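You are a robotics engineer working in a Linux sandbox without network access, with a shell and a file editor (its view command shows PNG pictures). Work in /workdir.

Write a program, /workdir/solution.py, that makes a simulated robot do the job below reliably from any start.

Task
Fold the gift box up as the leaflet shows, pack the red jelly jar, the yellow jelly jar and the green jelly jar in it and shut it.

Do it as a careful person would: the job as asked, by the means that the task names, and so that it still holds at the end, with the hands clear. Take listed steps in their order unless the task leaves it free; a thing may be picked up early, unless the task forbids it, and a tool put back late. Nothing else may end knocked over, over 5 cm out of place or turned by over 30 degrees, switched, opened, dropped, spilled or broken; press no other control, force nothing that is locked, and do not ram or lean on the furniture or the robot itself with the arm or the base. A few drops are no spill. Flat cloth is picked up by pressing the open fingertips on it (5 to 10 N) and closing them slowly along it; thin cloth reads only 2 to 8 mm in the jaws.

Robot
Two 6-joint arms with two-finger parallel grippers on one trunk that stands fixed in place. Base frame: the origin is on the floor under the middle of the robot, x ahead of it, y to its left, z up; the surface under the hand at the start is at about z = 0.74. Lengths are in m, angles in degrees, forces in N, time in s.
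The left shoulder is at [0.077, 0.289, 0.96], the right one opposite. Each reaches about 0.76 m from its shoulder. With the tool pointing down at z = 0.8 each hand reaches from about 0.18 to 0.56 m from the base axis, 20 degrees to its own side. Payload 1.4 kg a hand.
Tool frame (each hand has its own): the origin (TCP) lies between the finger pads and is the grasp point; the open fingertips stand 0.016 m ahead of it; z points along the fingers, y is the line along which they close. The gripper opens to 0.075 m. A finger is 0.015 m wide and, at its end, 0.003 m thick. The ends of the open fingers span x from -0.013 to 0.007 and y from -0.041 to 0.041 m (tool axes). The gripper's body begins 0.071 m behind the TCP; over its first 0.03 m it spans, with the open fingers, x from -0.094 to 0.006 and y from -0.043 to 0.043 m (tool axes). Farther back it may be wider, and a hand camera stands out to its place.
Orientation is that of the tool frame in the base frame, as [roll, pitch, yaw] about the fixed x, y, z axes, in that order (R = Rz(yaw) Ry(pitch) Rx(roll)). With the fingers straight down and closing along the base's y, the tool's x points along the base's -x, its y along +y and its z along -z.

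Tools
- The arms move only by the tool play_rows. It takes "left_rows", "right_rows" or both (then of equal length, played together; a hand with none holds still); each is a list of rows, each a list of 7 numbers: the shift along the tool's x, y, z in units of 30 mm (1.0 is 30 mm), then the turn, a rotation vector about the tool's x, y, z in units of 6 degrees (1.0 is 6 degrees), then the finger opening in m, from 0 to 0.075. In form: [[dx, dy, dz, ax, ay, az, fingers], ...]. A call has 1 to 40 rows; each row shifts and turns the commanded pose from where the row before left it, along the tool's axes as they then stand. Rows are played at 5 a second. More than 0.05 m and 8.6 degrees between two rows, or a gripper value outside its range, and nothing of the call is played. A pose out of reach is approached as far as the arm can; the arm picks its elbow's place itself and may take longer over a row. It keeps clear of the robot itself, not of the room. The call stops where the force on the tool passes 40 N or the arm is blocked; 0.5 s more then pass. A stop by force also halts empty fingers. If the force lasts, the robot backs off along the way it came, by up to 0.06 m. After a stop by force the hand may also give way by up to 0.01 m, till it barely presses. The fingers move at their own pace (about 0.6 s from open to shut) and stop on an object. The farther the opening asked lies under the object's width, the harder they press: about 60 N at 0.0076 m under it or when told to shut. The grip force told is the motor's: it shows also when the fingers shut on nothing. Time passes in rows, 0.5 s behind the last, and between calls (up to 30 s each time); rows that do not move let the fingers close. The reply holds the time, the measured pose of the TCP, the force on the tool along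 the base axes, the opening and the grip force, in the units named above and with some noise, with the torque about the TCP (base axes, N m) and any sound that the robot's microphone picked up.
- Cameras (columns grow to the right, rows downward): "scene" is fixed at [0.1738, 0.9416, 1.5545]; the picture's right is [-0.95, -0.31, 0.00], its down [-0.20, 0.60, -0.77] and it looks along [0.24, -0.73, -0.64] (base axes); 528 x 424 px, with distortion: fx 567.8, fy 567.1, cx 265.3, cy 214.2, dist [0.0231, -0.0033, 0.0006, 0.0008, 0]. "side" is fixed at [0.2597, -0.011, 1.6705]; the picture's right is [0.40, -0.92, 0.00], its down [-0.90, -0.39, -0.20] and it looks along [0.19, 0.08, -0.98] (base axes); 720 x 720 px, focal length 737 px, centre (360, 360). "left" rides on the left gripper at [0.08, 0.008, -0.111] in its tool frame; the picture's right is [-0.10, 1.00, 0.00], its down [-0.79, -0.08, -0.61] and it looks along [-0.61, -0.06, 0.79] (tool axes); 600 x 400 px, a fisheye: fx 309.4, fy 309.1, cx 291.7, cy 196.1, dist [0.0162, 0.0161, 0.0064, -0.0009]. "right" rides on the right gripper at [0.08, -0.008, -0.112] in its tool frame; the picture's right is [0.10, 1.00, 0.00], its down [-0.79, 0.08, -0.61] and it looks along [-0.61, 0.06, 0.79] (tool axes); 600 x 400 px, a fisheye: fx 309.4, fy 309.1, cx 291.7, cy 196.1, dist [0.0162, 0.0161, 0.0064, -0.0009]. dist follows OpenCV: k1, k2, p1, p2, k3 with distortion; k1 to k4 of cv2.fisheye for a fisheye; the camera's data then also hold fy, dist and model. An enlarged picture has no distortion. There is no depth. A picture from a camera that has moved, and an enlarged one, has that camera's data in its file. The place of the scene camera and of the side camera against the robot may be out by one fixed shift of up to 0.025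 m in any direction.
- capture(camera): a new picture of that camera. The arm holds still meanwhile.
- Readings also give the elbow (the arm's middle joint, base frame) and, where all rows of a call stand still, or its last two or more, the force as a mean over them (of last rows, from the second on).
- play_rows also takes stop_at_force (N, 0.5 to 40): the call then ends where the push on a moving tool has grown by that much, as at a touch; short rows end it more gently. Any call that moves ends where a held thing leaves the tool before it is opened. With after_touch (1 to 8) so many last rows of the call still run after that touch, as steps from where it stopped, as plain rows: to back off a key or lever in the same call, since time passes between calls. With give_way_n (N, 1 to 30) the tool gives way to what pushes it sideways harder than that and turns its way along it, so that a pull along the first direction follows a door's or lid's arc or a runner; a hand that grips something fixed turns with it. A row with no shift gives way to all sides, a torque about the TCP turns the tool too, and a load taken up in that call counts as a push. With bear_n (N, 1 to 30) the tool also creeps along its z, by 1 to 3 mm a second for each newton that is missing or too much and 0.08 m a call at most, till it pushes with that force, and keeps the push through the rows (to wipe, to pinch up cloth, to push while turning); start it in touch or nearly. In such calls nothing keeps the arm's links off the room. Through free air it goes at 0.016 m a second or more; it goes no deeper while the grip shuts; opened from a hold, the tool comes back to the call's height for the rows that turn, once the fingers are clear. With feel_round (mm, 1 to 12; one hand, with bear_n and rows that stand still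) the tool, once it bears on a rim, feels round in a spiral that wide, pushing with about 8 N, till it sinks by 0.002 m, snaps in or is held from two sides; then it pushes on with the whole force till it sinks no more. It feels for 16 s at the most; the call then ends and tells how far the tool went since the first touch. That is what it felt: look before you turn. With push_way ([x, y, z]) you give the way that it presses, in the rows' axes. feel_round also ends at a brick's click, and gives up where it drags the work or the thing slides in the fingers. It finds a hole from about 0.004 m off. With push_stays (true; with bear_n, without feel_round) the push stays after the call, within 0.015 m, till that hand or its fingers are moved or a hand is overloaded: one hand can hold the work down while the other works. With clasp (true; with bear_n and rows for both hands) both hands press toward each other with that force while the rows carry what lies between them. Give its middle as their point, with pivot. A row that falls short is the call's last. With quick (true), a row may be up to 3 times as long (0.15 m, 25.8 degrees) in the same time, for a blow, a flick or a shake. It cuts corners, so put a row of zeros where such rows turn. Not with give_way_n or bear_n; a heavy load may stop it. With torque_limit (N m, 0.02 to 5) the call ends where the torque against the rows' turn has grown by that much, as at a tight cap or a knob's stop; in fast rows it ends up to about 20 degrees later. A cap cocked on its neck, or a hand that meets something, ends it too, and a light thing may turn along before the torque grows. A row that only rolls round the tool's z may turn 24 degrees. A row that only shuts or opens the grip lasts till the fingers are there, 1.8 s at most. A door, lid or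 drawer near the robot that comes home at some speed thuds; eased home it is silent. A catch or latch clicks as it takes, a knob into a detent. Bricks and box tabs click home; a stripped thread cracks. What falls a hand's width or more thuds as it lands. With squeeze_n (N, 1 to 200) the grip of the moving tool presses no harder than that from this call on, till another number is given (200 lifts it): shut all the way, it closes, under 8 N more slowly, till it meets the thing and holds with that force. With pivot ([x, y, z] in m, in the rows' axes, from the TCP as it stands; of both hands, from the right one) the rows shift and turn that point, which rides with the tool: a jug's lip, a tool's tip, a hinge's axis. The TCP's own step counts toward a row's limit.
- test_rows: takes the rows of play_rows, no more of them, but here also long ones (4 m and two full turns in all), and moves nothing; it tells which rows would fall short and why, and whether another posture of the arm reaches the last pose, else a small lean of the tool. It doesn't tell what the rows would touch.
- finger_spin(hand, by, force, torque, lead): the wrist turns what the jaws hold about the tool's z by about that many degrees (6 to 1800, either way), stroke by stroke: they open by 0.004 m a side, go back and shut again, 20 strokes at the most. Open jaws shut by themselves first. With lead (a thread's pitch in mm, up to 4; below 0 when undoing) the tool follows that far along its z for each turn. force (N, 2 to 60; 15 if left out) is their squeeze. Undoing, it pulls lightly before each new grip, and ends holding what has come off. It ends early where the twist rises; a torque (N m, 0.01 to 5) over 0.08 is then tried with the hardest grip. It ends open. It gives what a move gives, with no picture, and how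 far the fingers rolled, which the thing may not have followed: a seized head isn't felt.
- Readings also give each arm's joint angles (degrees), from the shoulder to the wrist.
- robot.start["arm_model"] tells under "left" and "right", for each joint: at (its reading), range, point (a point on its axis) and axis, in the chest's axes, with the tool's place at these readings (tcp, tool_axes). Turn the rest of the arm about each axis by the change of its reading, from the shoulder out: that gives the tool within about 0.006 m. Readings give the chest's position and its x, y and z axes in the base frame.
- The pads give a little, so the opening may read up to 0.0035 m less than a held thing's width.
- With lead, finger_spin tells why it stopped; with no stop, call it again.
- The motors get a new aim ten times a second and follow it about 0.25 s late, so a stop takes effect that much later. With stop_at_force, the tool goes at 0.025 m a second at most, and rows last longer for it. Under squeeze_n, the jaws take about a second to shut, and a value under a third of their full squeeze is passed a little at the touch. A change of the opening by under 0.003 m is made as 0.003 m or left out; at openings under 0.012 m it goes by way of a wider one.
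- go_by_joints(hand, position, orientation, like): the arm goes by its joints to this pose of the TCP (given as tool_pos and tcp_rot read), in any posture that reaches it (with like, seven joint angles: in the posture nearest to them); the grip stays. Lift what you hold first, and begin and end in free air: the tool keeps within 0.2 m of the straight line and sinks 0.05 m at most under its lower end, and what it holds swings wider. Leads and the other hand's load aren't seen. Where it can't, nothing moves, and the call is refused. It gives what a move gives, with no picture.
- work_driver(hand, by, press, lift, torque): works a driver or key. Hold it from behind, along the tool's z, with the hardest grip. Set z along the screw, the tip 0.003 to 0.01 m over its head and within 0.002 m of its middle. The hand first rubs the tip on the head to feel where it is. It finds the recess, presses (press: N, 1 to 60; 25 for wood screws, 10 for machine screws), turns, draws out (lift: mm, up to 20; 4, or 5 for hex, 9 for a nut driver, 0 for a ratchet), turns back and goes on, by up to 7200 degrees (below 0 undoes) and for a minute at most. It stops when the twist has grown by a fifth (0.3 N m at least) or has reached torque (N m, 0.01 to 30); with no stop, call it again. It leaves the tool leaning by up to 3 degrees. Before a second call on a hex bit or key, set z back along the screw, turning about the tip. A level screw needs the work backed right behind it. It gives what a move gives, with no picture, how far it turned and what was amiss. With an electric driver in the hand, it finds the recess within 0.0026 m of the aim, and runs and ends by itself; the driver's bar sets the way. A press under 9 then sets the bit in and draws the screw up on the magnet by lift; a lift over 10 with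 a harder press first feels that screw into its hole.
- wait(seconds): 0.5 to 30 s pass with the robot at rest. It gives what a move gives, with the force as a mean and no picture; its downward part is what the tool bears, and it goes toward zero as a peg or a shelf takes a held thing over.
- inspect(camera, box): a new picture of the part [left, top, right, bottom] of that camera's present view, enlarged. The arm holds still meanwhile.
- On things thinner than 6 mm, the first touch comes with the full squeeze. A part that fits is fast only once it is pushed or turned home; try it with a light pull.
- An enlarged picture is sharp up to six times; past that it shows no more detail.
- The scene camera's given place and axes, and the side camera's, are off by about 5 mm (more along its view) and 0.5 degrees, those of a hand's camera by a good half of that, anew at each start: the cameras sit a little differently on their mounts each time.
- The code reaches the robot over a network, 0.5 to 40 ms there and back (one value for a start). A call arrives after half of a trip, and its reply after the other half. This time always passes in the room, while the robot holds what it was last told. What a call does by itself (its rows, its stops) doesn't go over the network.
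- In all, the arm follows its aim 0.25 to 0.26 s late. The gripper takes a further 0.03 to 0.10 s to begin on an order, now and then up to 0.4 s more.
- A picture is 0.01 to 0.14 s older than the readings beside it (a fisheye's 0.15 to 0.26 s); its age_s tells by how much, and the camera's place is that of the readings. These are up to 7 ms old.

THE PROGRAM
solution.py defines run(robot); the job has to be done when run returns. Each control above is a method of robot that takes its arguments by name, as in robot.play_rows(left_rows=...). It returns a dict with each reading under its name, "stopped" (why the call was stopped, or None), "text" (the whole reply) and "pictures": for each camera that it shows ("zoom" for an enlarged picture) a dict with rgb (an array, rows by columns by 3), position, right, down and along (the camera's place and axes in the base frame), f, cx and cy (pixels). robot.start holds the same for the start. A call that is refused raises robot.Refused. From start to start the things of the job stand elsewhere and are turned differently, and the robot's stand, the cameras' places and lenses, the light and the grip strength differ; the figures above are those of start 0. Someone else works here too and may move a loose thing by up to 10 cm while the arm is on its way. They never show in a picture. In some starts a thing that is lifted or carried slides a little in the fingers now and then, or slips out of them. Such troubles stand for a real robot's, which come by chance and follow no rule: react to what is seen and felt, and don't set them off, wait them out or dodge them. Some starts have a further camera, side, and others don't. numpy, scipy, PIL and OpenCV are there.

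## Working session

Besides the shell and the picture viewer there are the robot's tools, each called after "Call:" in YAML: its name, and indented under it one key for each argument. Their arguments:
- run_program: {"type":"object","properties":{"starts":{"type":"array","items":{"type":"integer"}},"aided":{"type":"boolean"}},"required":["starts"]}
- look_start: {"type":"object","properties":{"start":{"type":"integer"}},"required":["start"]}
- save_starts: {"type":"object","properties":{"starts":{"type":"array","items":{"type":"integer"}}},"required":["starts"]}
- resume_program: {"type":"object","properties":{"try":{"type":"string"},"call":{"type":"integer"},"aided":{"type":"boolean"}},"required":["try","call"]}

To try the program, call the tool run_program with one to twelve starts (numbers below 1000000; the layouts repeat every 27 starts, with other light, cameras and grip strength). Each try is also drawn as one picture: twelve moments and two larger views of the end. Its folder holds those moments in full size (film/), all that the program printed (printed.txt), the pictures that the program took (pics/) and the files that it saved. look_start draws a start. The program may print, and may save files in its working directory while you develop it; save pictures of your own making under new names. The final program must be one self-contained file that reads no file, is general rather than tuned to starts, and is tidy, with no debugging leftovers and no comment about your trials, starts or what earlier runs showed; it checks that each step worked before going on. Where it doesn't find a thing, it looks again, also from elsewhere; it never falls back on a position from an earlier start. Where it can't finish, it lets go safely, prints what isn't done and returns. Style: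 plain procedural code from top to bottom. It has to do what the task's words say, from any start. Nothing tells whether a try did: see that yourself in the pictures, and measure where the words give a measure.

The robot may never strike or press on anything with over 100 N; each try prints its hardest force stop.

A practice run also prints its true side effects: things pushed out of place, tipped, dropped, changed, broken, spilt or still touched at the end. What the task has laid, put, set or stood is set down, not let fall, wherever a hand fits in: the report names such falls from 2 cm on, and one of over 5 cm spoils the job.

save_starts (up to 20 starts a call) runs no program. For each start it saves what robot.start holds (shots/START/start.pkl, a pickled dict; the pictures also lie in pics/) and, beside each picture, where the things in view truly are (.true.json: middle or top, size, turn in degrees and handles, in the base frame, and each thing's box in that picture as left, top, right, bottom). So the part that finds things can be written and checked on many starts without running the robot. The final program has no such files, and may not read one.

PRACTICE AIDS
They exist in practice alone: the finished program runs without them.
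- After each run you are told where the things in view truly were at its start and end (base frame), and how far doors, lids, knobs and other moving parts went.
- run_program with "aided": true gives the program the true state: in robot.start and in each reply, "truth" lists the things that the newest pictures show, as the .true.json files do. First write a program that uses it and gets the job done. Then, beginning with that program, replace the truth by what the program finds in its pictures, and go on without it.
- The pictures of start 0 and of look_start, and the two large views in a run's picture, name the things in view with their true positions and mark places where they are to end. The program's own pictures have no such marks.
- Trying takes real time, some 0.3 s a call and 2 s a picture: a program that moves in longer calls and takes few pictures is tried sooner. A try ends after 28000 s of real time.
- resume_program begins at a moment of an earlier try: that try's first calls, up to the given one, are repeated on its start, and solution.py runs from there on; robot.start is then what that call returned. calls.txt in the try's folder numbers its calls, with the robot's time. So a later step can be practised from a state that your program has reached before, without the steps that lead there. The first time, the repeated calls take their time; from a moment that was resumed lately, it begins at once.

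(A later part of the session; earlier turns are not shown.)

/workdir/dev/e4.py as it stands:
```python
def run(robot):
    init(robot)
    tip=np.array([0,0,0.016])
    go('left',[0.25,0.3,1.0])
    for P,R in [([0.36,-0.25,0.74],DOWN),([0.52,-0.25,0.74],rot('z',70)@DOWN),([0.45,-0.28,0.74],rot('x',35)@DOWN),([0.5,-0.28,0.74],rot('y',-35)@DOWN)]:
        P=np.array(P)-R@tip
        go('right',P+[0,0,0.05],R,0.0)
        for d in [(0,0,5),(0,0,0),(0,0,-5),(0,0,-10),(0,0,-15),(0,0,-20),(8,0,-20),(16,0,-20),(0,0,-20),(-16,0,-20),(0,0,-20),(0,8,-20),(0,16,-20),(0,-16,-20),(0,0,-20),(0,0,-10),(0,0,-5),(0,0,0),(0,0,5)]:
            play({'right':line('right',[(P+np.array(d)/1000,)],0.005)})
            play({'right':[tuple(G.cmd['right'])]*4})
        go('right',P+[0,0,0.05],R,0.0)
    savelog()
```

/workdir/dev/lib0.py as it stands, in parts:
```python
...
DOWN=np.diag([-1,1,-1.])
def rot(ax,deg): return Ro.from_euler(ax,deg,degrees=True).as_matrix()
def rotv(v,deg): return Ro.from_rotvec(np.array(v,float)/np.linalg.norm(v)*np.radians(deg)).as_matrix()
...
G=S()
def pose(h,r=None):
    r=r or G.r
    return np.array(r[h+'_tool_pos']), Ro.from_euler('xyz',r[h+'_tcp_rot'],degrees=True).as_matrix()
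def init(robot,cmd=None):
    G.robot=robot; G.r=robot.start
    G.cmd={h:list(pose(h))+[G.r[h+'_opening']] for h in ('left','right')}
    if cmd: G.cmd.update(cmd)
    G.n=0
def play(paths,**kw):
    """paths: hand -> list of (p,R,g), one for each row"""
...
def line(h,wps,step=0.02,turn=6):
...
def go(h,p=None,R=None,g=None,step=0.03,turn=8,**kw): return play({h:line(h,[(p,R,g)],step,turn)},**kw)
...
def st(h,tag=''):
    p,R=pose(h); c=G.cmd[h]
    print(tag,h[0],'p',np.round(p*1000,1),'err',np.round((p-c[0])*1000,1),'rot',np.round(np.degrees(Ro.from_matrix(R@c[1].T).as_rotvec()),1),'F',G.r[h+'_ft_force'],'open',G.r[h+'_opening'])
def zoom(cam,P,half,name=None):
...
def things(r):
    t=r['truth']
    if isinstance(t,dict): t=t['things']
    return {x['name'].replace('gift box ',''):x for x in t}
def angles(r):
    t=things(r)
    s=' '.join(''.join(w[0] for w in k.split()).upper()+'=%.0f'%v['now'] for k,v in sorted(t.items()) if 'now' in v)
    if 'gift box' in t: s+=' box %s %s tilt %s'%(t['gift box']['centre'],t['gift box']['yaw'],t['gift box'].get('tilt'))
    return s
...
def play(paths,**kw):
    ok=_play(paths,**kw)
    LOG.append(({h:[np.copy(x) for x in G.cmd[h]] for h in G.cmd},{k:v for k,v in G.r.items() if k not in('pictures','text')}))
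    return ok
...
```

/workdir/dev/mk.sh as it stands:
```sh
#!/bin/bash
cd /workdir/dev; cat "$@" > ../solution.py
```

```bash
cd /workdir; cat > dev/kin.py <<'E'

# ---------------------------------------------------------------- kinematics
LIVE = [0, 1, 3, 4, 5, 6]


def rodrigues(a, t):
    K = np.array([[0, -a[2], a[1]], [a[2], 0, -a[0]], [-a[1], a[0], 0]])
    return np.eye(3) + np.sin(t) * K + (1 - np.cos(t)) * K @ K


def arm_of(start, hand):
    m = start["arm_model"][hand]
    C, o = np.array(start["chest axes"]).T, np.array(start["chest position"])
    axis = np.array(m["axis"])[LIVE] @ C.T
    U, _, V = np.linalg.svd(C @ np.array(m["tool_axes"]).T)
    return dict(at=np.radians(m["at"])[LIVE], range=np.radians(m["range"])[LIVE],
                point=np.array(m["point"])[LIVE] @ C.T + o,
                axis=axis / np.linalg.norm(axis, axis=1)[:, None],
                tcp=C @ m["tcp"] + o, R=U @ V)


def fk(arm, q):
    """Tool place, tool axes, joint points and joint axes at the joint angles q."""
    R, t = np.eye(3), np.zeros(3)
    points, axes = [], []
    for p, a, d in zip(arm["point"], arm["axis"], q - arm["at"]):
        points.append(R @ p + t)
        axes.append(R @ a)
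        Q = rodrigues(a, d)
        t = t + R @ (p - Q @ p)
        R = R @ Q
    return R @ arm["tcp"] + t, R @ arm["R"], np.array(points), np.array(axes)


def jacobian(p, points, axes):
    return np.vstack([np.cross(axes, p - points).T, axes.T])


def ik(arm, p, R, q):
    """Joint angles for a tool pose, from the guess q, and how far they miss it (m)."""
    q = np.array(q, float)
    for _ in range(40):
        p1, R1, points, axes = fk(arm, q)
        e = np.r_[p - p1, 0.2 * Ro.from_matrix(R @ R1.T).as_rotvec()]
        if np.linalg.norm(e) < 2e-5:
            break
        J = jacobian(p1, points, axes)
        J[3:] *= 0.2
        step = np.linalg.solve(J.T @ J + 1e-5 * np.eye(6), J.T @ e)
        q = np.clip(q + step * min(1, 0.4 / np.abs(step).max()), *arm["range"].T)
    return q, np.linalg.norm(e)
E
cat > /tmp/id.py <<'E'
exec(open('/workdir/dev/lib0.py').read()); exec(open('/workdir/dev/kin.py').read())
am,s,L=pickle.load(open('/workdir/runs/011_start20/log.pkl','rb'))
arm=arm_of(s,'right')
D=[];T=[]
for cmd,r in L:
    if 'right_mean force' not in r: continue
    q=np.radians(r['right_joint angles'])[LIVE]
    p,R=pose('right',r)
    p1,R1,pts,ax=fk(arm,q)
    qm,_=ik(arm,p,R,q); qc,_=ik(arm,cmd['right'][0],cmd['right'][1],q)
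    J=jacobian(p1,pts,ax); F=np.array(r['right_mean force']); M=np.array(r['right_wrist_torque'])
    tau=J.T@np.r_[F,M]; tau2=J.T@np.r_[F,np.cross(R[:,2]*0.016,F)]
    D.append(qm-qc);T.append(tau)
    if len(D)<40: print(np.round((p1-p)*1000,1),np.round((p-cmd['right'][0])*1000,1),np.round(np.degrees(qm-qc),2),np.round(tau,2),F,M)
D=np.array(D);T=np.array(T)
for j in range(6):
    k=np.polyfit(D[:,j],T[:,j],1); print(j,k,np.std(T[:,j]-np.polyval(k,D[:,j])),np.std(T[:,j]))
import PIL.Image,PIL.ImageDraw
im=np.full((500,1500,3),255,np.uint8)
for j in range(6):
    for d,t in zip(D[:,j],T[:,j]):
        cv2.circle(im,(int(125+250*j+d/np.abs(D[:,j]).max()*110),int(250-t/np.abs(T[:,j]).max()*230)),2,(0,0,0),-1)
    cv2.putText(im,'%.1fdeg %.2fNm'%(np.degrees(np.abs(D[:,j]).max()),np.abs(T[:,j]).max()),(250*j+10,15),0,0.5,(0,0,255))
cv2.imwrite('/tmp/a.png',im)
E
python3 /tmp/id.py
```

```text
[-0.5 -0.2  0.1] [0.  0.4 1.2] [ 0.03  0.13 -0.52  0.77 -0.15 -0.27] [ 0.02 -0.03  0.05  0.06 -0.05 -0.01] [-0.19 -0.01  0.24] [0.04 0.01 0.01]
[-0.4  0.1 -0.4] [-0.8  0.   0.7] [ 0.01  0.15 -0.38  0.72 -0.07 -0.19] [ 0.05 -0.15 -0.05  0.03 -0.03 -0.  ] [-0.12  0.13  0.52] [ 0.01 -0.02  0.01]
[-0.3 -0.3  0.1] [-0.4 -0.1  1.2] [-0.01  0.13 -0.51  0.87 -0.07 -0.22] [ 0.11 -0.14  0.09  0.15 -0.03  0.  ] [-0.5   0.26  0.84] [-0.03  0.    0.01]
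[-0.1 -0.1  0.3] [0.2 0.3 0.7] [ 0.04  0.23 -0.56  0.73 -0.06 -0.16] [ 0.03 -0.07  0.08  0.12 -0.02  0.02] [-0.33  0.11  0.54] [-0.01  0.02 -0.02]
[-0.4 -0.2 -0.2] [-0.2  0.3  1.3] [ 0.02  0.06 -0.44  0.77 -0.15 -0.28] [-0.01 -0.06  0.    0.03  0.   -0.04] [-0.06 -0.16  0.25] [0.02 0.   0.03]
[-0.5  0.1 -0.2] [-0.5  0.   0.4] [ 0.    0.23 -0.46  0.72 -0.07 -0.2 ] [-0.03  0.04  0.22  0.18  0.02 -0.02] [-0.52 -0.21  0.4 ] [0.   0.03 0.01]
[-0.1 -0.1  0.1] [ 0.3 -0.2  0.5] [-0.08 -0.05 -0.07  0.11 -0.1  -0.08] [ 0.05 -0.05 -0.14 -0.07  0.01 -0.  ] [ 0.41  0.19 -0.04] [-0.04  0.03  0.01]
[ 0.1 -0.6 -0.1] [1.1 0.4 0.3] [-0.02 -0.04 -0.08 -0.1  -0.07  0.18] [ 0.01 -0.05  0.17  0.16 -0.01  0.01] [-0.61 -0.03  0.6 ] [ 0.   -0.01 -0.01]
[-0.6  0.1 -0.1] [-0.4  0.  -0.9] [-0.05  0.45 -0.46  0.48 -0.17 -0.25] [-0.01 -0.   -0.29 -0.22 -0.02  0.04] [ 0.86  0.21 -0.63] [ 0.01  0.02 -0.03]
[-0.5  0.1  0. ] [-1.2 -0.3 -1.3] [-0.05  0.42 -0.21  0.27 -0.17 -0.45] [ 0.01 -0.07 -0.33 -0.24  0.   -0.03] [ 0.85  0.09 -0.5 ] [ 0.01 -0.01  0.03]
[-0.1 -0.1 -0. ] [1.2 1.1 0.8] [ 0.08 -0.1  -0.13  0.   -0.17 -0.02] [-0.02  0.06  0.29  0.18  0.02 -0.01] [-0.81 -0.2   0.33] [ 0.   -0.03  0.  ]
[-0.4 -0.6  0.3] [0.3 0.7 0.3] [ 0.06 -0.08  0.02 -0.08 -0.18 -0.24] [-0.    0.06  0.24  0.14 -0.01 -0.02] [-0.68 -0.18  0.21] [ 0.02 -0.03  0.01]
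[-0.2  0.  -0.3] [0.  0.1 0.3] [-0.02 -0.13  0.14 -0.14 -0.18 -0.42] [-0.09  0.04  0.34  0.25  0.03 -0.03] [-0.88 -0.53  0.6 ] [0.02 0.   0.01]
[-0.1 -0.   0. ] [-0.9  0.1 -0.8] [-0.01  0.3  -0.2   0.3  -0.04  0.19] [-0.03  0.02 -0.25 -0.22  0.    0.01] [ 0.73  0.03 -0.68] [ 0.01 -0.01 -0.01]
[-0.7 -0.  -0.5] [-0.8 -0.1  0.1] [-0.01  0.01 -0.    0.18 -0.13 -0.41] [-0.01  0.09  0.12  0.07  0.   -0.03] [-0.17 -0.12 -0.08] [0.01 0.03 0.02]
[-0.1 -0.3  0.2] [-0.4 -0.1 -1.8] [-0.02  0.3   0.05 -0.26 -0.11 -0.32] [-0.    0.1  -0.04 -0.09 -0.03 -0.02] [ 0.25 -0.04 -0.57] [0.05 0.   0.02]
[-0.4 -0.2  0.1] [ 0.2 -0.2 -1.5] [-0.05  0.34 -0.12 -0.13 -0.11 -0.35] [-0.01  0.01 -0.16 -0.17  0.09 -0.04] [ 0.42 -0.09 -0.52] [-0.05 -0.06  0.04]
[-0.7  0.  -0.2] [-0.1 -0.6 -1.2] [-0.13  0.31 -0.13  0.01 -0.13 -0.33] [ 0.01  0.19  0.15  0.02 -0.04  0.03] [-0.18  0.11 -0.53] [ 0.02  0.01 -0.03]
[ 0.  -0.2  0.2] [ 0.2 -0.1 -2.3] [-0.04  0.46 -0.08 -0.29 -0.11 -0.34] [ 0.12  0.13  0.05 -0.01 -0.07 -0.01] [ 0.01  0.32 -0.42] [0.02 0.02 0.02]
[0.  0.2 0.5] [-0.1 -0.2  2. ] [-0.02 -0.26  0.02  0.15  0.05  0.38] [-0.03 -0.14 -0.03  0.05  0.01  0.02] [-0.17 -0.06  0.4 ] [ 0.01  0.   -0.01]
[-0.6 -0.6 -0.2] [-0.6  0.4  2.1] [ 0.05 -0.3   0.07  0.22 -0.    0.35] [ 0.09  0.04  0.17  0.17 -0.04  0.01] [-0.63  0.09  0.22] [0.01 0.02 0.02]
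[-0.3 -0.3 -0.3] [-1.   0.1  2.7] [ 0.02 -0.48  0.29  0.19 -0.    0.32] [-0.02 -0.16 -0.1  -0.01 -0.01  0.02] [0.1  0.02 0.33] [ 0.02  0.01 -0.02]
[-0.1 -0.5 -0.1] [-0.8  0.3  1.8] [ 0.04 -0.33  0.21  0.12 -0.    0.34] [-0.02  0.13  0.41  0.35  0.01  0.06] [-1.48 -0.21  0.38] [ 0.   -0.02  0.  ]
[-0.2 -0.1  0.2] [-0.4  0.   1.6] [ 0.01 -0.32  0.24 -0.01  0.05  0.31] [ 0.03 -0.2  -0.02  0.11 -0.04  0.03] [-0.29  0.08  0.67] [ 0.04  0.04 -0.02]
[-0.3 -0.6 -0.4] [-0.9  0.1  1.7] [ 0.05 -0.3   0.2   0.15  0.09  0.35] [-0.   -0.61  0.14  0.44  0.01  0.11] [-1.97 -0.15  2.21] [ 0.05 -0.07 -0.03]
[-0.5 -0.3 -0.6] [-2.3 -0.7  2.3] [ 0.   -0.43  0.37  0.39  0.15  0.4 ] [-0.06 -0.54 -0.15  0.15  0.08 -0.03] [-0.42 -0.26  1.45] [0.   0.   0.04]
[-0.7 -0.5 -0.4] [-2.9 -1.1  1.6] [ 0.   -0.3   0.31  0.5   0.27  0.51] [-0.07  0.14  0.63  0.63  0.03  0.1 ] [-2.52 -0.41  0.93] [ 0.   -0.01  0.  ]
[-0.4 -0.2 -0.1] [ 0.5 -1.8 -0.9] [-0.09  0.1   0.09 -0.29  0.41  0.11] [-0.14 -0.25 -0.56 -0.45  0.06 -0.05] [ 1.91 -0.03 -0.37] [-0.01  0.01 -0.03]
[-0.4 -0.3  0. ] [-0.1 -1.7 -0.7] [-0.05 -0.09  0.42 -0.44  0.41 -0.15] [-0.14 -0.51 -0.79 -0.51  0.08 -0.09] [ 2.25 -0.07  0.09] [0.   0.02 0.  ]
[-0.5  0.  -0.4] [-1.3 -0.8  2. ] [ 0.05 -0.32  0.22  0.3   0.34  0.15] [-0.1   0.13  0.51  0.46  0.01  0.08] [-1.8  -0.39  0.65] [ 0.02  0.01 -0.01]
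[-0.3 -0.7 -0.4] [-1.7 -5.4  2.2] [-0.15 -0.4   0.52  0.31  1.26 -0.25] [-1.23  0.04  0.6   0.59  0.39  0.03] [-1.95 -2.92  1.09] [ 0.07 -0.02  0.01]
[-0.  -0.4  0.5] [ -1.6 -12.    3.3] [-0.41 -0.4   0.56  0.6   2.71 -0.61] [-2.17  0.41  0.94  0.76  0.7  -0.01] [-2.2  -5.05  0.63] [ 0.06 -0.01  0.03]
[-0.5 -0.5 -0.3] [-1.6 -0.9 -0.9] [0.04 0.14 0.05 0.15 0.38 0.44] [-0.02 -0.3  -0.56 -0.42  0.04 -0.03] [ 1.77  0.16 -0.2 ] [-0.03  0.01 -0.04]
[-0.4 -0.3 -0.3] [ 2.5 -2.1  1.5] [-0.19 -0.23  0.09 -0.38  0.3  -0.39] [-0.12  0.16  0.48  0.39  0.11  0.03] [-1.66 -0.49  0.43] [-0.06 -0.04  0.03]
[-0.3 -0.3  0.1] [ 1.1 -1.5 -2.2] [-0.07  0.42 -0.23 -0.2   0.36 -0.27] [ 0.08  0.15  0.02 -0.07 -0.03 -0.01] [ 0.12  0.16 -0.47] [-0.01 -0.03  0.01]
[-0.1 -0.6  0. ] [ 0.5 -1.2 -2.3] [-0.04  0.38 -0.13 -0.18  0.31 -0.24] [-0.21  0.23  0.05 -0.07  0.06 -0.02] [ 0.31 -0.43 -0.62] [0. 0. 0.]
[ 0.1 -0.7 -0. ] [ 0.3 -1.1 -0.8] [-0.03  0.01  0.21 -0.29  0.27 -0.23] [-0.15  0.05 -0.21 -0.25  0.08 -0.03] [ 1.   -0.2  -0.58] [-0.04 -0.02 -0.01]
[-0.1 -0.2  0.1] [-0.6 -1.8 -2.7] [-0.11  0.05  0.6  -0.63  0.22 -0.21] [-0.03  0.21  0.12 -0.    0.02  0.  ] [-0.05 -0.06 -0.47] [-0.03 -0.01  0.  ]
[-0.1 -0.4  0. ] [-0.9 -0.9  0.1] [ 0.04 -0.12  0.05  0.2   0.44 -0.37] [ 0.07  0.02  0.24  0.23 -0.03  0.02] [-0.77  0.11  0.46] [0.01 0.03 0.02]
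0 [74.2788 -0.1178] 0.2559061534773554 0.2932421676547322
1 [ 9.7131 -0.0005] 0.17243319018887165 0.17762721737231443
2 [14.1294  0.0582] 0.2885424672337629 0.2952334309099573
3 [6.0627 0.0303] 0.23888428940707113 0.24204930836191393
4 [11.8545 -0.0126] 0.05829629843468679 0.09972739723320158
5 [2.7097 0.0076] 0.029852109040459023 0.032488705857063024
```

View /tmp/a.png

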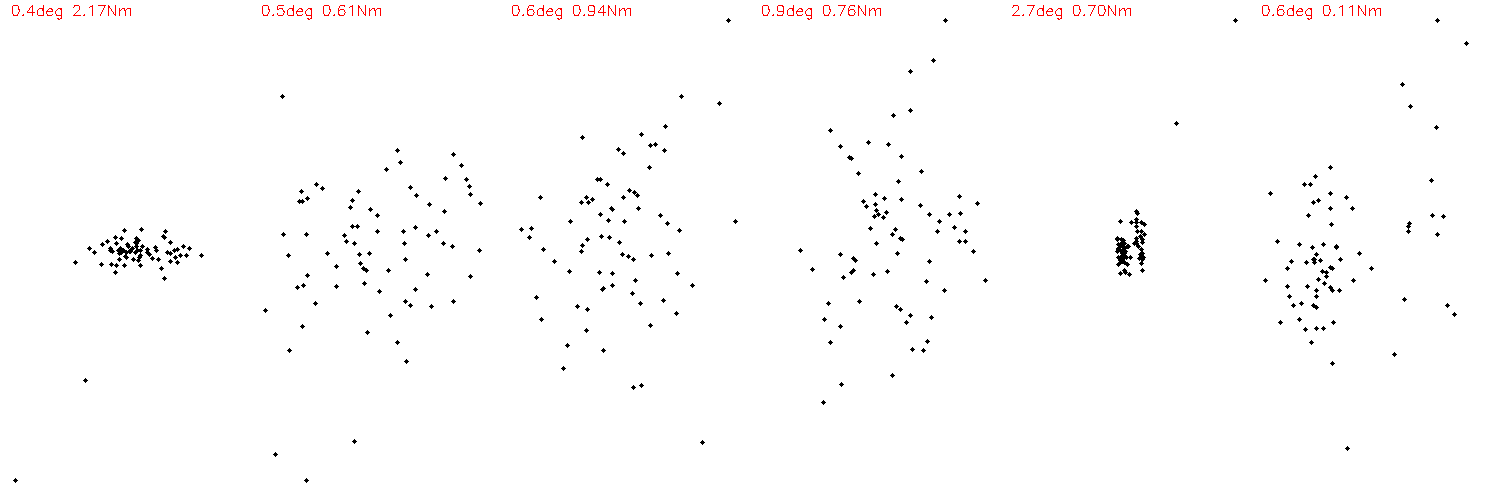

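```bash
cd /workdir; sed -i 's/\[0.36,-0.25,0.74\]/[0.33,0.0,0.74]/; s/\[0.52,-0.25,0.74\]/[0.5,0.0,0.74]/; s/\[0.45,-0.28,0.74\]/[0.42,0.0,0.74]/; s/\[0.5,-0.28,0.74\]/[0.45,0.0,0.74]/' dev/e4.py; sed -i "s/go('right',P+\[0,0,0.05\],R,0.0)/go('right',P+[0,0,0.09],R,0.0)/" dev/e4.py;  dev/mk.sh lib0.py e4.py
```

```text
(no output)
```

Call:
run_program:
  starts: [20]

```text
start 20: the program ran to its end; ended at 216 s after 161 calls; force stops 10, the hardest at 48 N; side effects: none; picture: runs/012_start20/film.png
truly, at the start (base frame, m): gift box middle [0.42, 0.295, 0.741], turned -139.0 degrees; red jelly jar middle [0.553, -0.087, 0.761], turned 157.0 degrees; gift box inside top [0.422, 0.292, 0.742], turned -139.0 degrees; yellow jelly jar middle [0.472, -0.104, 0.761], turned 60.0 degrees; green jelly jar middle [0.385, -0.138, 0.761], turned -92.0 degrees; gift box right outer wall middle [0.33, 0.216, 0.741], turned to -0.0 degrees (shut 90.0, open 0.0); gift box right wall top middle [0.306, 0.195, 0.741], turned to -0.0 degrees (shut 90.0, open 0.0); gift box right front ear middle [0.285, 0.281, 0.741], turned to -0.0 degrees (shut 90.0, open 0.0); gift box right inner wall middle [0.283, 0.175, 0.741], turned to -0.0 degrees (shut 90.0, open 0.0); gift box right back ear middle [0.389, 0.163, 0.741], turned to -0.0 degrees (shut 90.0, open 0.0); gift box front wall middle [0.367, 0.355, 0.741], turned to -0.0 degrees (shut 90.0, open 0.0); gift box back wall middle [0.473, 0.235, 0.741], turned to -0.0 degrees (shut 90.0, open 0.0); gift box right lid wing middle [0.448, 0.106, 0.741], turned to -0.0 degrees (shut 90.0, open 0.0); gift box lid middle [0.525, 0.176, 0.741], turned to 0.0 degrees (shut 90.0, open 0.0); gift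 box left front ear middle [0.451, 0.427, 0.741], turned to -0.0 degrees (shut 90.0, open 0.0); gift box left outer wall middle [0.51, 0.374, 0.741], turned to -0.0 degrees (shut 90.0, open 0.0)
truly, at the end (base frame, m): gift box middle [0.42, 0.295, 0.741], turned -139.0 degrees; red jelly jar middle [0.553, -0.087, 0.761], turned 157.0 degrees; gift box inside top [0.422, 0.292, 0.742], turned -139.0 degrees; yellow jelly jar middle [0.491, -0.119, 0.761], turned 70.0 degrees; green jelly jar middle [0.385, -0.138, 0.761], turned -92.0 degrees; gift box right lid wing middle [0.448, 0.106, 0.741], turned to -0.0 degrees (shut 90.0, open 0.0); gift box right back ear middle [0.389, 0.163, 0.741], turned to -0.0 degrees (shut 90.0, open 0.0); gift box tuck flap middle [0.575, 0.119, 0.741], turned to 0.0 degrees (shut 90.0, open 0.0); gift box lid middle [0.525, 0.176, 0.741], turned to 0.0 degrees (shut 90.0, open 0.0); gift box right inner wall middle [0.283, 0.175, 0.741], turned to -0.0 degrees (shut 90.0, open 0.0); gift box right wall top middle [0.306, 0.195, 0.741], turned to -0.0 degrees (shut 90.0, open 0.0); gift box back wall middle [0.473, 0.235, 0.741], turned to -0.0 degrees (shut 90.0, open 0.0); gift box right front ear middle [0.285, 0.281, 0.741], turned to -0.0 degrees (shut 90.0, open 0.0); gift box right outer wall middle [0.33, 0.216, 0.741], turned to -0.0 degrees (shut 90.0, open 0.0); gift box front wall middle [0.367, 0.355, 0.741], turned to -0.0 degrees (shut 90.0, open 0.0); gift box left lid wing middle [0.604, 0.244, 0.741], turned to -0.0 degrees (shut 90.0, open 0.0)
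truly, parts that move: gift box right outer wall turns from 90 (shut) to 0 (open) degrees: -0 at the start, -0 to -0 on the way, -0 at the end; gift box right wall top turns from 90 (shut) to 0 (open) degrees: -0 at the start, -0 to -0 on the way, -0 at the end; gift box right front ear turns from 90 (shut) to 0 (open) degrees: -0 at the start, -0 to -0 on the way, -0 at the end; gift box right inner wall turns from 90 (shut) to 0 (open) degrees: -0 at the start, -0 to -0 on the way, -0 at the end; gift box right back ear turns from 90 (shut) to 0 (open) degrees: -0 at the start, -0 to -0 on the way, -0 at the end; gift box front wall turns from 90 (shut) to 0 (open) degrees: -0 at the start, -0 to -0 on the way, -0 at the end; gift box back wall turns from 90 (shut) to 0 (open) degrees: -0 at the start, -0 to -0 on the way, -0 at the end; gift box right lid wing turns from 90 (shut) to 0 (open) degrees: -0 at the start, -0 to -0 on the way, -0 at the end
pped in row 3 (right hand): the force on the tool passed its limit at 42 N (the readings are from after the stop); the commanded pose is now the measured one']
STOPPED stopped in row 3 (right hand): the force on the tool passed its limit at 42 N (the readings are from after the stop); the commanded pose is now the measured one
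   ! ['stops so far: 6, the hardest at 48 N']
   ! ['stops so far: 7, the hardest at 48 N', 'stopped in row 6 (right hand): the force on the tool passed its limit at 45 N (the readings are from after the stop); the commanded pose is now the measured one']
STOPPED stopped in row 6 (right hand): the force on the tool passed its limit at 45 N (the readings are from after the stop); the commanded pose is now the measured one
   ! ['stops so far: 7, the hardest at 48 N']
   ! ['stops so far: 8, the hardest at 48 N', 'stopped in row 6 (right hand): the force on the tool passed its limit at 40 N (the readings are from after the stop); the commanded pose is now the measured one']
STOPPED stopped in row 6 (right hand): the force on the tool passed its limit at 40 N (the readings are from after the stop); the commanded pose is now the measured one
   ! ['stops so far: 8, the hardest at 48 N']
   ! ['stops so far: 9, the hardest at 48 N', 'stopped in row 6 (right hand): the force on the tool passed its limit at 47 N (the readings are from after the stop); the commanded pose is now the measured one']
STOPPED stopped in row 6 (right hand): the force on the tool passed its limit at 47 N (the readings are from after the stop); the commanded pose is now the measured one
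   ! ['stops so far: 9, the hardest at 48 N']
   ! ['stops so far: 10, the hardest at 48 N', 'stopped in row 5 (right hand): the force on the tool passed its limit at 42 N (the readings are from after the stop); the commanded pose is now the measured one']
STOPPED stopped in row 5 (right hand): the force on the tool passed its limit at 42 N (the readings are from after the stop); the commanded pose is now the measured one
   ! ['stops so far: 10, the hardest at 48 N']
   ! ['stops so far: 10, the hardest at 48 N']
   ! ['stops so far: 10, the hardest at 48 N']
   ! ['stops so far: 10, the hardest at 48 N']
   ! ['stops so far: 10, the hardest at 48 N']
   ! ['stops so far: 10, the hardest at 48 N']
   ! ['stops so far: 10, the hardest at 48 N']
   ! ['stops so far: 10, the hardest at 48 N']
   ! ['stops so far: 10, the hardest at 48 N']
   ! ['stops so far: 10, the hardest at 48 N']
```

```bash
cd /workdir; sed -i 's/011_start20/012_start20/; s/len(D)<40/len(D)<20/' /tmp/id.py; python3 /tmp/id.py
```

```text
[-0.1 -0.   0.1] [-2.7  1.2  2.2] [ 0.2  -0.33  0.13  0.28 -0.49 -0.2 ] [-0.11 -0.21 -0.17 -0.05  0.02  0.01] [ 0.33 -0.02  0.41] [ 0.01  0.   -0.01]
[-0.5 -0.4 -0. ] [-2.6  0.4  1.3] [ 0.14 -0.27  0.26  0.16 -0.42 -0.16] [ 0.02 -0.07  0.09  0.14 -0.03 -0.01] [-0.3  -0.25  0.47] [-0.01  0.03  0.  ]
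[-0.1 -0.3  0.1] [-2.2  0.1  5.1] [ 0.04 -0.67  0.03  0.86 -0.49 -0.16] [ 0.03 -2.56 -0.75  0.63 -0.16 -0.08] [-1.15 -1.27  7.57] [-0.02 -0.06  0.03]
[-0.2  0.  -0.5] [-3.4  0.1  9.4] [-0.01 -1.09 -0.2   1.8  -0.91 -0.21] [-0.26 -6.02 -2.49  0.8  -0.29 -0.05] [-0.46 -1.44 16.34] [-0.04 -0.15 -0.01]
[-0.4  0.4  0.2] [-3.9  0.3 13.3] [-0.05 -1.24 -0.85  3.04 -1.18 -0.26] [-0.55 -8.88 -3.96  0.92 -0.37 -0.09] [ 0.39 -1.69 23.5 ] [-0.04 -0.22  0.02]
[-0.3 -0.6 -0.6] [-5.8 -1.1 16.6] [-0.09 -1.79 -0.56  3.67 -1.38 -0.3 ] [ -0.89 -11.08  -5.01   1.11  -0.4   -0.12] [ 1.17 -2.17 29.32] [-0.04 -0.26  0.03]
[-0.5 -0.5 -0.4] [-12.1  -1.   17.3] [-0.05 -1.83 -0.22  4.28 -2.74 -0.18] [ -0.43 -10.86  -4.87   1.17  -0.73  -0.05] [ 0.4  -1.2  28.61] [-0.02 -0.23  0.01]
[-0.2 -0.2 -0.2] [-16.8  -1.4  18.3] [-0.04 -1.66 -0.38  5.34 -3.67 -0.03] [  0.05 -10.03  -4.12   1.5   -0.94  -0.03] [-1.16 -1.05 26.96] [-0.03 -0.18 -0.01]
[-0.2 -0.2 -0.2] [-6.  -0.9 16.9] [-0.28 -1.44 -1.16  4.29 -1.99 -0.6 ] [ -1.45 -11.57  -5.65   0.81  -0.34  -0.06] [ 3.11 -1.88 29.79] [-0.02 -0.2  -0.02]
[-0.1 -0.2 -0.2] [ 6.2 -0.9 14.2] [-0.5  -1.57 -1.    2.07  0.35 -1.01] [ -2.67 -11.59  -6.1    0.43   0.15  -0.11] [ 6.27 -2.98 29.85] [-0.04  0.12 -0.02]
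[-0.3  0.1  0.2] [-6.1 -1.2 16.2] [ 0.   -1.66 -0.7   3.82 -1.23 -0.42] [ -0.97 -11.17  -5.15   1.03  -0.38  -0.11] [ 1.53 -2.03 29.37] [-0.04 -0.25  0.02]
[ 0.1 -0.3  0.2] [-6.2 -7.1 17.2] [-0.22 -1.66 -0.85  5.   -0.43 -0.85] [ -1.83 -11.22  -4.91   1.32  -0.03  -0.15] [ 2.39 -4.03 29.72] [ 0.02 -0.24 -0.05]
[-0.2  0.1 -0.2] [ -6.3 -13.9  17.3] [-0.39 -1.69 -0.72  5.92  0.64 -1.33] [ -2.33 -11.53  -4.94   1.52   0.29  -0.22] [ 3.23 -4.94 30.51] [-0.02 -0.27 -0.05]
[ 0.1 -0.1 -0.3] [-4.2 11.6 16.8] [-0.01 -1.68 -0.83  1.76 -3.93  0.28] [ -0.09 -10.9   -5.71   0.27  -0.94   0.06] [ 1.32  0.98 27.72] [-0.03 -0.23  0.04]
[-0.5 -0.1  0. ] [-5.9 -0.9 16.8] [-0.32 -1.72 -0.63  3.7  -2.08 -0.63] [ -1.35 -11.05  -4.92   1.2   -0.35  -0.1 ] [ 1.74 -3.07 29.45] [-0.03 -0.19 -0.02]
[-0.3  0.3  0.1] [-3.9  0.6  9.4] [-0.13 -1.03 -0.23  1.79 -1.47 -0.43] [-0.71 -6.92 -3.69  0.16 -0.22  0.01] [ 2.14 -0.22 17.19] [-0.01 -0.14 -0.01]
[-0.1  0.2  0.1] [-3.5  0.8  5.3] [-0.12 -0.62  0.04  0.9  -1.4  -0.42] [-0.35 -4.49 -2.48  0.02 -0.22  0.04] [ 1.36  0.3  11.02] [ 0.01 -0.07 -0.02]
[-0.  -0.  -0.2] [-3.3  1.1  1.1] [ 0.   -0.18  0.24  0.11 -1.13 -0.39] [-0.02 -1.56 -0.9  -0.02 -0.1   0.02] [0.4  0.36 3.78] [-0.01 -0.03  0.  ]
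[-0.5 -0.4 -0.3] [-1.7  0.1 -2.7] [ 0.01  0.25  0.33 -0.49 -0.49 -0.39] [-0.13  0.11 -0.09 -0.16  0.04  0.  ] [ 0.51  0.1  -0.61] [ 0.04 -0.01  0.  ]
0 [-8.9628  0.8584] 1.935138358648095 1.9807436689651963
1 [ 1.6389 -6.0992] 3.9305512430469736 3.9381450688541535
2 [-0.5376 -2.2471] 2.0347859921211637 2.0411798216697177
3 [0.7391 0.4989] 0.48326347671609865 0.503900703072069
4 [ 5.4671 -0.2832] 0.6334944550923068 0.8086135436856259
5 [ 0.1    -0.0278] 0.11776947641349772 0.12070083870843447
```

View /tmp/a.png

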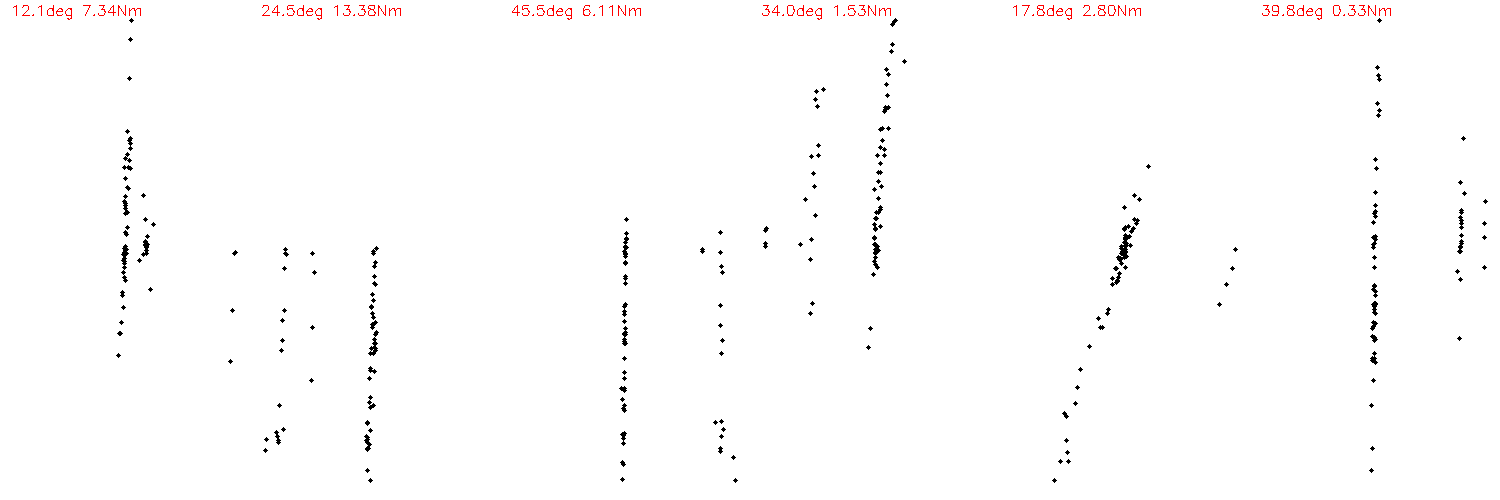

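```bash
cd /workdir; cat >> /tmp/id.py <<'E'
ok=np.abs(D).max(1)<np.radians(12)
print(np.nonzero(~ok)[0])
for j in range(6):
    k=np.polyfit(T[ok,j],D[ok,j],1); print(j,1/k[0],np.degrees(k[1]),np.degrees(np.std(D[ok,j]-np.polyval(k,T[ok,j]))))
for i,(cmd,r) in enumerate(L):
    p,R=pose('right',r)
    if 36<i<50 or 76<i<86 or 118<i<126: print(i,np.round(cmd['right'][0]*1000),np.round(p*1000),r['right_joint angles'],r['right_ft_force'],r['stopped'],r['clock'])
E
python3 /tmp/id.py | tail -42; head -20 runs/012_start20/printed.txt | cut -c1-300
```

```text
0 [-8.9628  0.8584] 1.935138358648095 1.9807436689651963
1 [ 1.6389 -6.0992] 3.9305512430469736 3.9381450688541535
2 [-0.5376 -2.2471] 2.0347859921211637 2.0411798216697177
3 [0.7391 0.4989] 0.48326347671609865 0.503900703072069
4 [ 5.4671 -0.2832] 0.6334944550923068 0.8086135436856259
5 [ 0.1    -0.0278] 0.11776947641349772 0.12070083870843447
[19 20 21 22 23 24 25 26 27 28 29 30 31 32 33 34 35 36 37 38 39 40 41]
0 477.40710871482923 -0.037432328960934985 0.14932797820100552
1 407.4850432511445 0.20527640545997825 0.381795272739553
2 290.2729696975898 0.33325380022188417 0.1809849682873948
3 17.147921471853472 0.11141987786548166 0.6261532427532227
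4 14.363954624655067 -0.34950286703658145 0.6503353791049292
5 13.93217482625165 0.055199881418161956 0.34071736280955134
37 [330.   0. 756.] [327.   1. 757.] [43.7, 49.5, 0.0, 86.6, 44.1, 88.9, 43.3] [0.3, 0.4, 4.0] None 50.9
38 [330.   0. 761.] [328.   0. 758.] [43.7, 49.3, 0.0, 86.6, 44.3, 89.5, 43.3] [1.7, 1.0, -0.3] None 51.8
39 [330.   0. 761.] [328.   0. 758.] [43.7, 49.3, 0.0, 86.6, 44.3, 89.5, 43.3] [0.2, 0.3, -0.4] None 53.2
40 [330.   0. 846.] [328.   0. 843.] [43.7, 41.1, 0.0, 80.3, 58.7, 89.5, 43.3] [-0.5, 0.1, -1.3] None 54.3
41 [500.   0. 846.] [430.   2. 847.] [39.3, 73.2, 0.0, 18.9, 87.5, 90.0, -1.7] [-1.2, -0.2, -0.6] None 56.0
42 [500.   0. 761.] [429.   0. 763.] [39.3, 71.4, 0.0, 41.6, 66.8, 90.0, -1.8] [-0.3, -0.2, 0.8] None 59.9
43 [500.   0. 761.] [429.   0. 763.] [39.3, 71.4, 0.0, 41.6, 66.8, 90.0, -1.8] [0.4, 0.8, 0.5] None 61.2
44 [500.   0. 756.] [429.  -0. 757.] [39.2, 71.8, 0.0, 42.1, 66.0, 90.0, -1.8] [-1.6, -2.9, 1.5] None 62.2
45 [500.   0. 756.] [429.  -0. 757.] [39.2, 71.8, 0.0, 42.1, 66.0, 90.0, -1.8] [-2.4, -0.9, 2.0] None 63.5
46 [500.   0. 751.] [428.   0. 757.] [39.3, 71.7, 0.0, 42.4, 65.7, 90.0, -1.8] [2.6, 3.0, 7.9] None 64.4
47 [500.   0. 751.] [428.   0. 757.] [39.3, 71.7, 0.0, 42.5, 65.7, 90.0, -1.8] [2.3, 2.5, 7.8] None 65.7
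48 [500.   0. 746.] [429.  -0. 756.] [39.3, 72.0, 0.0, 42.2, 65.9, 90.0, -1.8] [0.9, 0.4, 12.3] None 66.6
49 [500.   0. 746.] [429.  -0. 756.] [39.3, 72.0, 0.0, 42.2, 65.9, 90.0, -1.8] [0.3, 1.0, 12.3] None 67.9
77 [500.   0. 756.] [428.   0. 758.] [39.1, 71.7, 0.0, 42.3, 65.9, 89.4, -2.0] [-0.6, 1.0, 1.2] None 102.0
78 [500.   0. 761.] [428.   0. 759.] [39.2, 71.6, 0.0, 42.2, 66.1, 89.6, -2.0] [0.3, 0.8, 0.3] None 103.0
79 [500.   0. 761.] [428.   0. 759.] [39.2, 71.6, 0.0, 42.2, 66.1, 89.6, -2.0] [0.4, 1.6, 0.4] None 104.3
80 [500.   0. 846.] [430.   1. 846.] [39.2, 72.0, 0.0, 21.7, 86.0, 89.6, -2.1] [-2.1, -1.9, 0.1] None 105.4
81 [420.  -9. 843.] [354.  30. 842.] [38.0, 24.5, 0.0, 118.4, 4.4, 76.6, 70.2] [2.2, 1.5, -1.1] None 107.9
82 [420.  -9. 758.] [354.  29. 758.] [38.0, 38.5, 0.0, 121.6, -12.8, 76.7, 70.3] [-1.7, -0.3, 0.6] None 111.8
83 [420.  -9. 758.] [354.  29. 758.] [38.0, 38.5, 0.0, 121.6, -12.8, 76.7, 70.3] [-0.1, 0.1, 0.9] None 113.2
84 [420.  -9. 753.] [354.  29. 754.] [37.9, 39.5, 0.0, 121.5, -13.6, 76.3, 70.3] [-1.7, -1.0, 4.2] None 114.1
85 [420.  -9. 753.] [354.  29. 754.] [37.9, 39.5, 0.0, 121.5, -13.6, 76.3, 70.3] [-1.3, -2.2, 5.3] None 115.4
119 [420.  -9. 758.] [417. -11. 755.] [26.5, 44.7, 0.0, 110.7, -5.0, 67.3, 60.8] [0.7, 0.7, -0.1] None 159.2
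120 [420.  -9. 843.] [419. -10. 840.] [26.2, 42.0, 0.0, 86.8, 34.1, 60.3, 31.3] [-2.4, -1.0, 0.4] None 160.6
121 [441.   0. 843.] [438.  -3. 840.] [43.3, 36.2, 0.0, 92.2, 25.4, 113.8, 37.5] [-1.0, -0.7, 0.6] None 162.5
122 [441.   0. 758.] [439.  -3. 757.] [43.2, 46.0, 0.0, 96.7, 11.1, 113.9, 37.6] [-6.0, -1.3, 7.4] None 166.5
123 [441.   0. 758.] [439.  -3. 757.] [43.2, 46.0, 0.0, 96.6, 11.2, 113.9, 37.6] [-4.3, -1.1, 7.7] None 167.8
124 [441.   0. 753.] [439.  -3. 756.] [43.3, 46.2, 0.0, 96.6, 11.1, 114.0, 37.5] [-7.8, -2.4, 16.0] None 168.7
125 [441.   0. 753.] [439.  -3. 756.] [43.3, 46.2, 0.0, 96.6, 11.1, 114.1, 37.4] [-7.6, -1.9, 16.5] None 170.1
   ! ['right hand out of reach, approached as far as the arm can: row 6 (row 6: joint 4 at its end (1 is at the shoulder); short by 0.014 m and 5.0 degrees)']
   ! ['stops so far: 1, the hardest at 44 N', 'stopped in row 2 (right hand): the force on the tool passed its limit at 44 N (the readings are from after the stop); the commanded pose is now the measured one']
STOPPED stopped in row 2 (right hand): the force on the tool passed its limit at 44 N (the readings are from after the stop); the commanded pose is now the measured one
   ! ['stops so far: 1, the hardest at 44 N']
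   ! ['stops so far: 1, the hardest at 44 N']
   ! ['stops so far: 1, the hardest at 44 N']
   ! ['stops so far: 1, the hardest at 44 N']
   ! ['stops so far: 1, the hardest at 44 N']
   ! ['stops so far: 1, the hardest at 44 N']
   ! ['stops so far: 1, the hardest at 44 N']
   ! ['stops so far: 1, the hardest at 44 N']
   ! ['stops so far: 1, the hardest at 44 N']
   ! ['stops so far: 1, the hardest at 44 N']
   ! ['stops so far: 1, the hardest at 44 N']
   ! ['stops so far: 1, the hardest at 44 N']
   ! ['stops so far: 1, the hardest at 44 N']
   ! ['stops so far: 1, the hardest at 44 N']
   ! ['stops so far: 1, the hardest at 44 N']
   ! ['stops so far: 1, the hardest at 44 N']
   ! ['stops so far: 1, the hardest at 44 N']
```

```bash
cd /workdir; cat > dev/lib1.py <<'E'

KP=np.array([360,380,330,16,15,14.])
TIP=np.array([0,0,0.016])
def setup(robot,cmd=None):
    init(robot,cmd)
    s=robot.start if 'arm_model' in robot.start else pickle.load(open('/workdir/shots/19/start.pkl','rb'))
    G.arm={h:arm_of(s,h) for h in G.cmd}
    G.off={h:np.zeros(3) for h in G.cmd}
def joints(h): return np.radians(G.r[h+'_joint angles'])[LIVE]
def aim(h,P,R,g=0.0,F=(0,0,0),pt=TIP):
    """command that puts tool point pt at P with the tool pushing on the world with F"""
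    arm=G.arm[h]; P=np.array(P)+G.off[h]; p=P-R@pt
    q,miss=ik(arm,p,R,joints(h))
    if miss>1e-3: print('UNREACHABLE',h,P,miss,np.degrees(q))
    p1,R1,pts,ax=fk(arm,q)
    dq=jacobian(P,pts,ax)[:3].T@np.array(F,float)/KP
    p2,R2,_,_=fk(arm,q+dq)
    return (p+p2-p1,R2@R1.T@R,g)
def tippos(h,pt=TIP):
    p,R=pose(h); return p+R@pt-G.off[h]
def touch(h,P,R,g=0.0,pt=TIP,zs=0.74):
    """press at P with 6 N, learn the z offset"""
    P=np.array(P)
    go(h,*aim(h,P+[0,0,0.012],R,g,pt=pt),step=0.015)
    z=0.012
    while z>-0.02:
        z-=0.003
        go(h,*aim(h,P+[0,0,z],R,g,pt=pt),step=0.005)
        if G.r[h+'_ft_force'][2]>4.5: break
    d=tippos(h,pt)[2]-zs+0.0001*G.r[h+'_ft_force'][2]
    G.off[h][2]+=d
    print('touch',h,'off',G.off[h],G.r[h+'_ft_force'])
def lean(az,tilt,spin=0):
    """tool pointing down, its tip swung by tilt toward azimuth az; spin: azimuth of the tool's -x before tilting"""
    a=np.radians(az)
    return rotv([np.sin(a),-np.cos(a),0],tilt)@rot('z',spin)@DOWN
E
cat > dev/e5.py <<'E'
def run(robot):
    setup(robot)
    t=things(robot.start); b=t['gift box']; c=np.array(b['centre']); c[2]=0.74; yaw=b['yaw']; Rb=rot('z',yaw)
    W=lambda x,y,z=0: c+Rb@np.array([x,y,z])/1000
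    def A(tag,pic=None):
        r=zoom('side',W(0,-50,20),0.13,pic); print(tag,angles(r))
    Rl=lean(-60,35,-60)
    Rr=lean(yaw+90,10,yaw+180)
    g=0.03
    # finger on the side away from the card
    sgn=-np.sign(Rr[:,1]@Rb[:,1]); pt=np.array([0,sgn*g/2,0.016])
    play({'left':line('left',[aim('left',W(0,35,40),Rl)]),'right':line('right',[aim('right',W(30,-116,30),Rr,g,pt=pt)])})
    touch('left',W(0,35,2),Rl,zs=0.742)
    go('left',*aim('left',W(0,35,2),Rl,F=(0,0,-20)),step=0.005); st('left')
    touch('right',W(30,-116,0),Rr,g,pt)
    for N in (4,6):
        go('right',*aim('right',W(30,-118,3),Rr,g,pt=pt),step=0.01)
        go('right',*aim('right',W(30,-116,0),Rr,g,F=(0,0,-2),pt=pt),step=0.003)
        go('right',*aim('right',W(30,-107,0),Rr,g,F=Rb@(0,N+2,-2),pt=pt),step=0.003); st('right'); print(Rb.T@(tippos('right',pt)-c))
        A('pre','pre')
        path=[]
        for a in np.radians([3,8,15,22,30]):
            path.append(aim('right',W(30,-51-57*np.cos(a),58*np.sin(a)),Rr,g,F=Rb@(0,N*np.cos(a),-N*np.sin(a)),pt=pt))
        play({'right':path}); st('right'); A('up','up')
        go('right',*aim('right',W(30,-125,30),Rr,g,pt=pt),step=0.01); A('rel')
E
dev/mk.sh lib0.py kin.py lib1.py e5.py
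```

```text
(no output)
```

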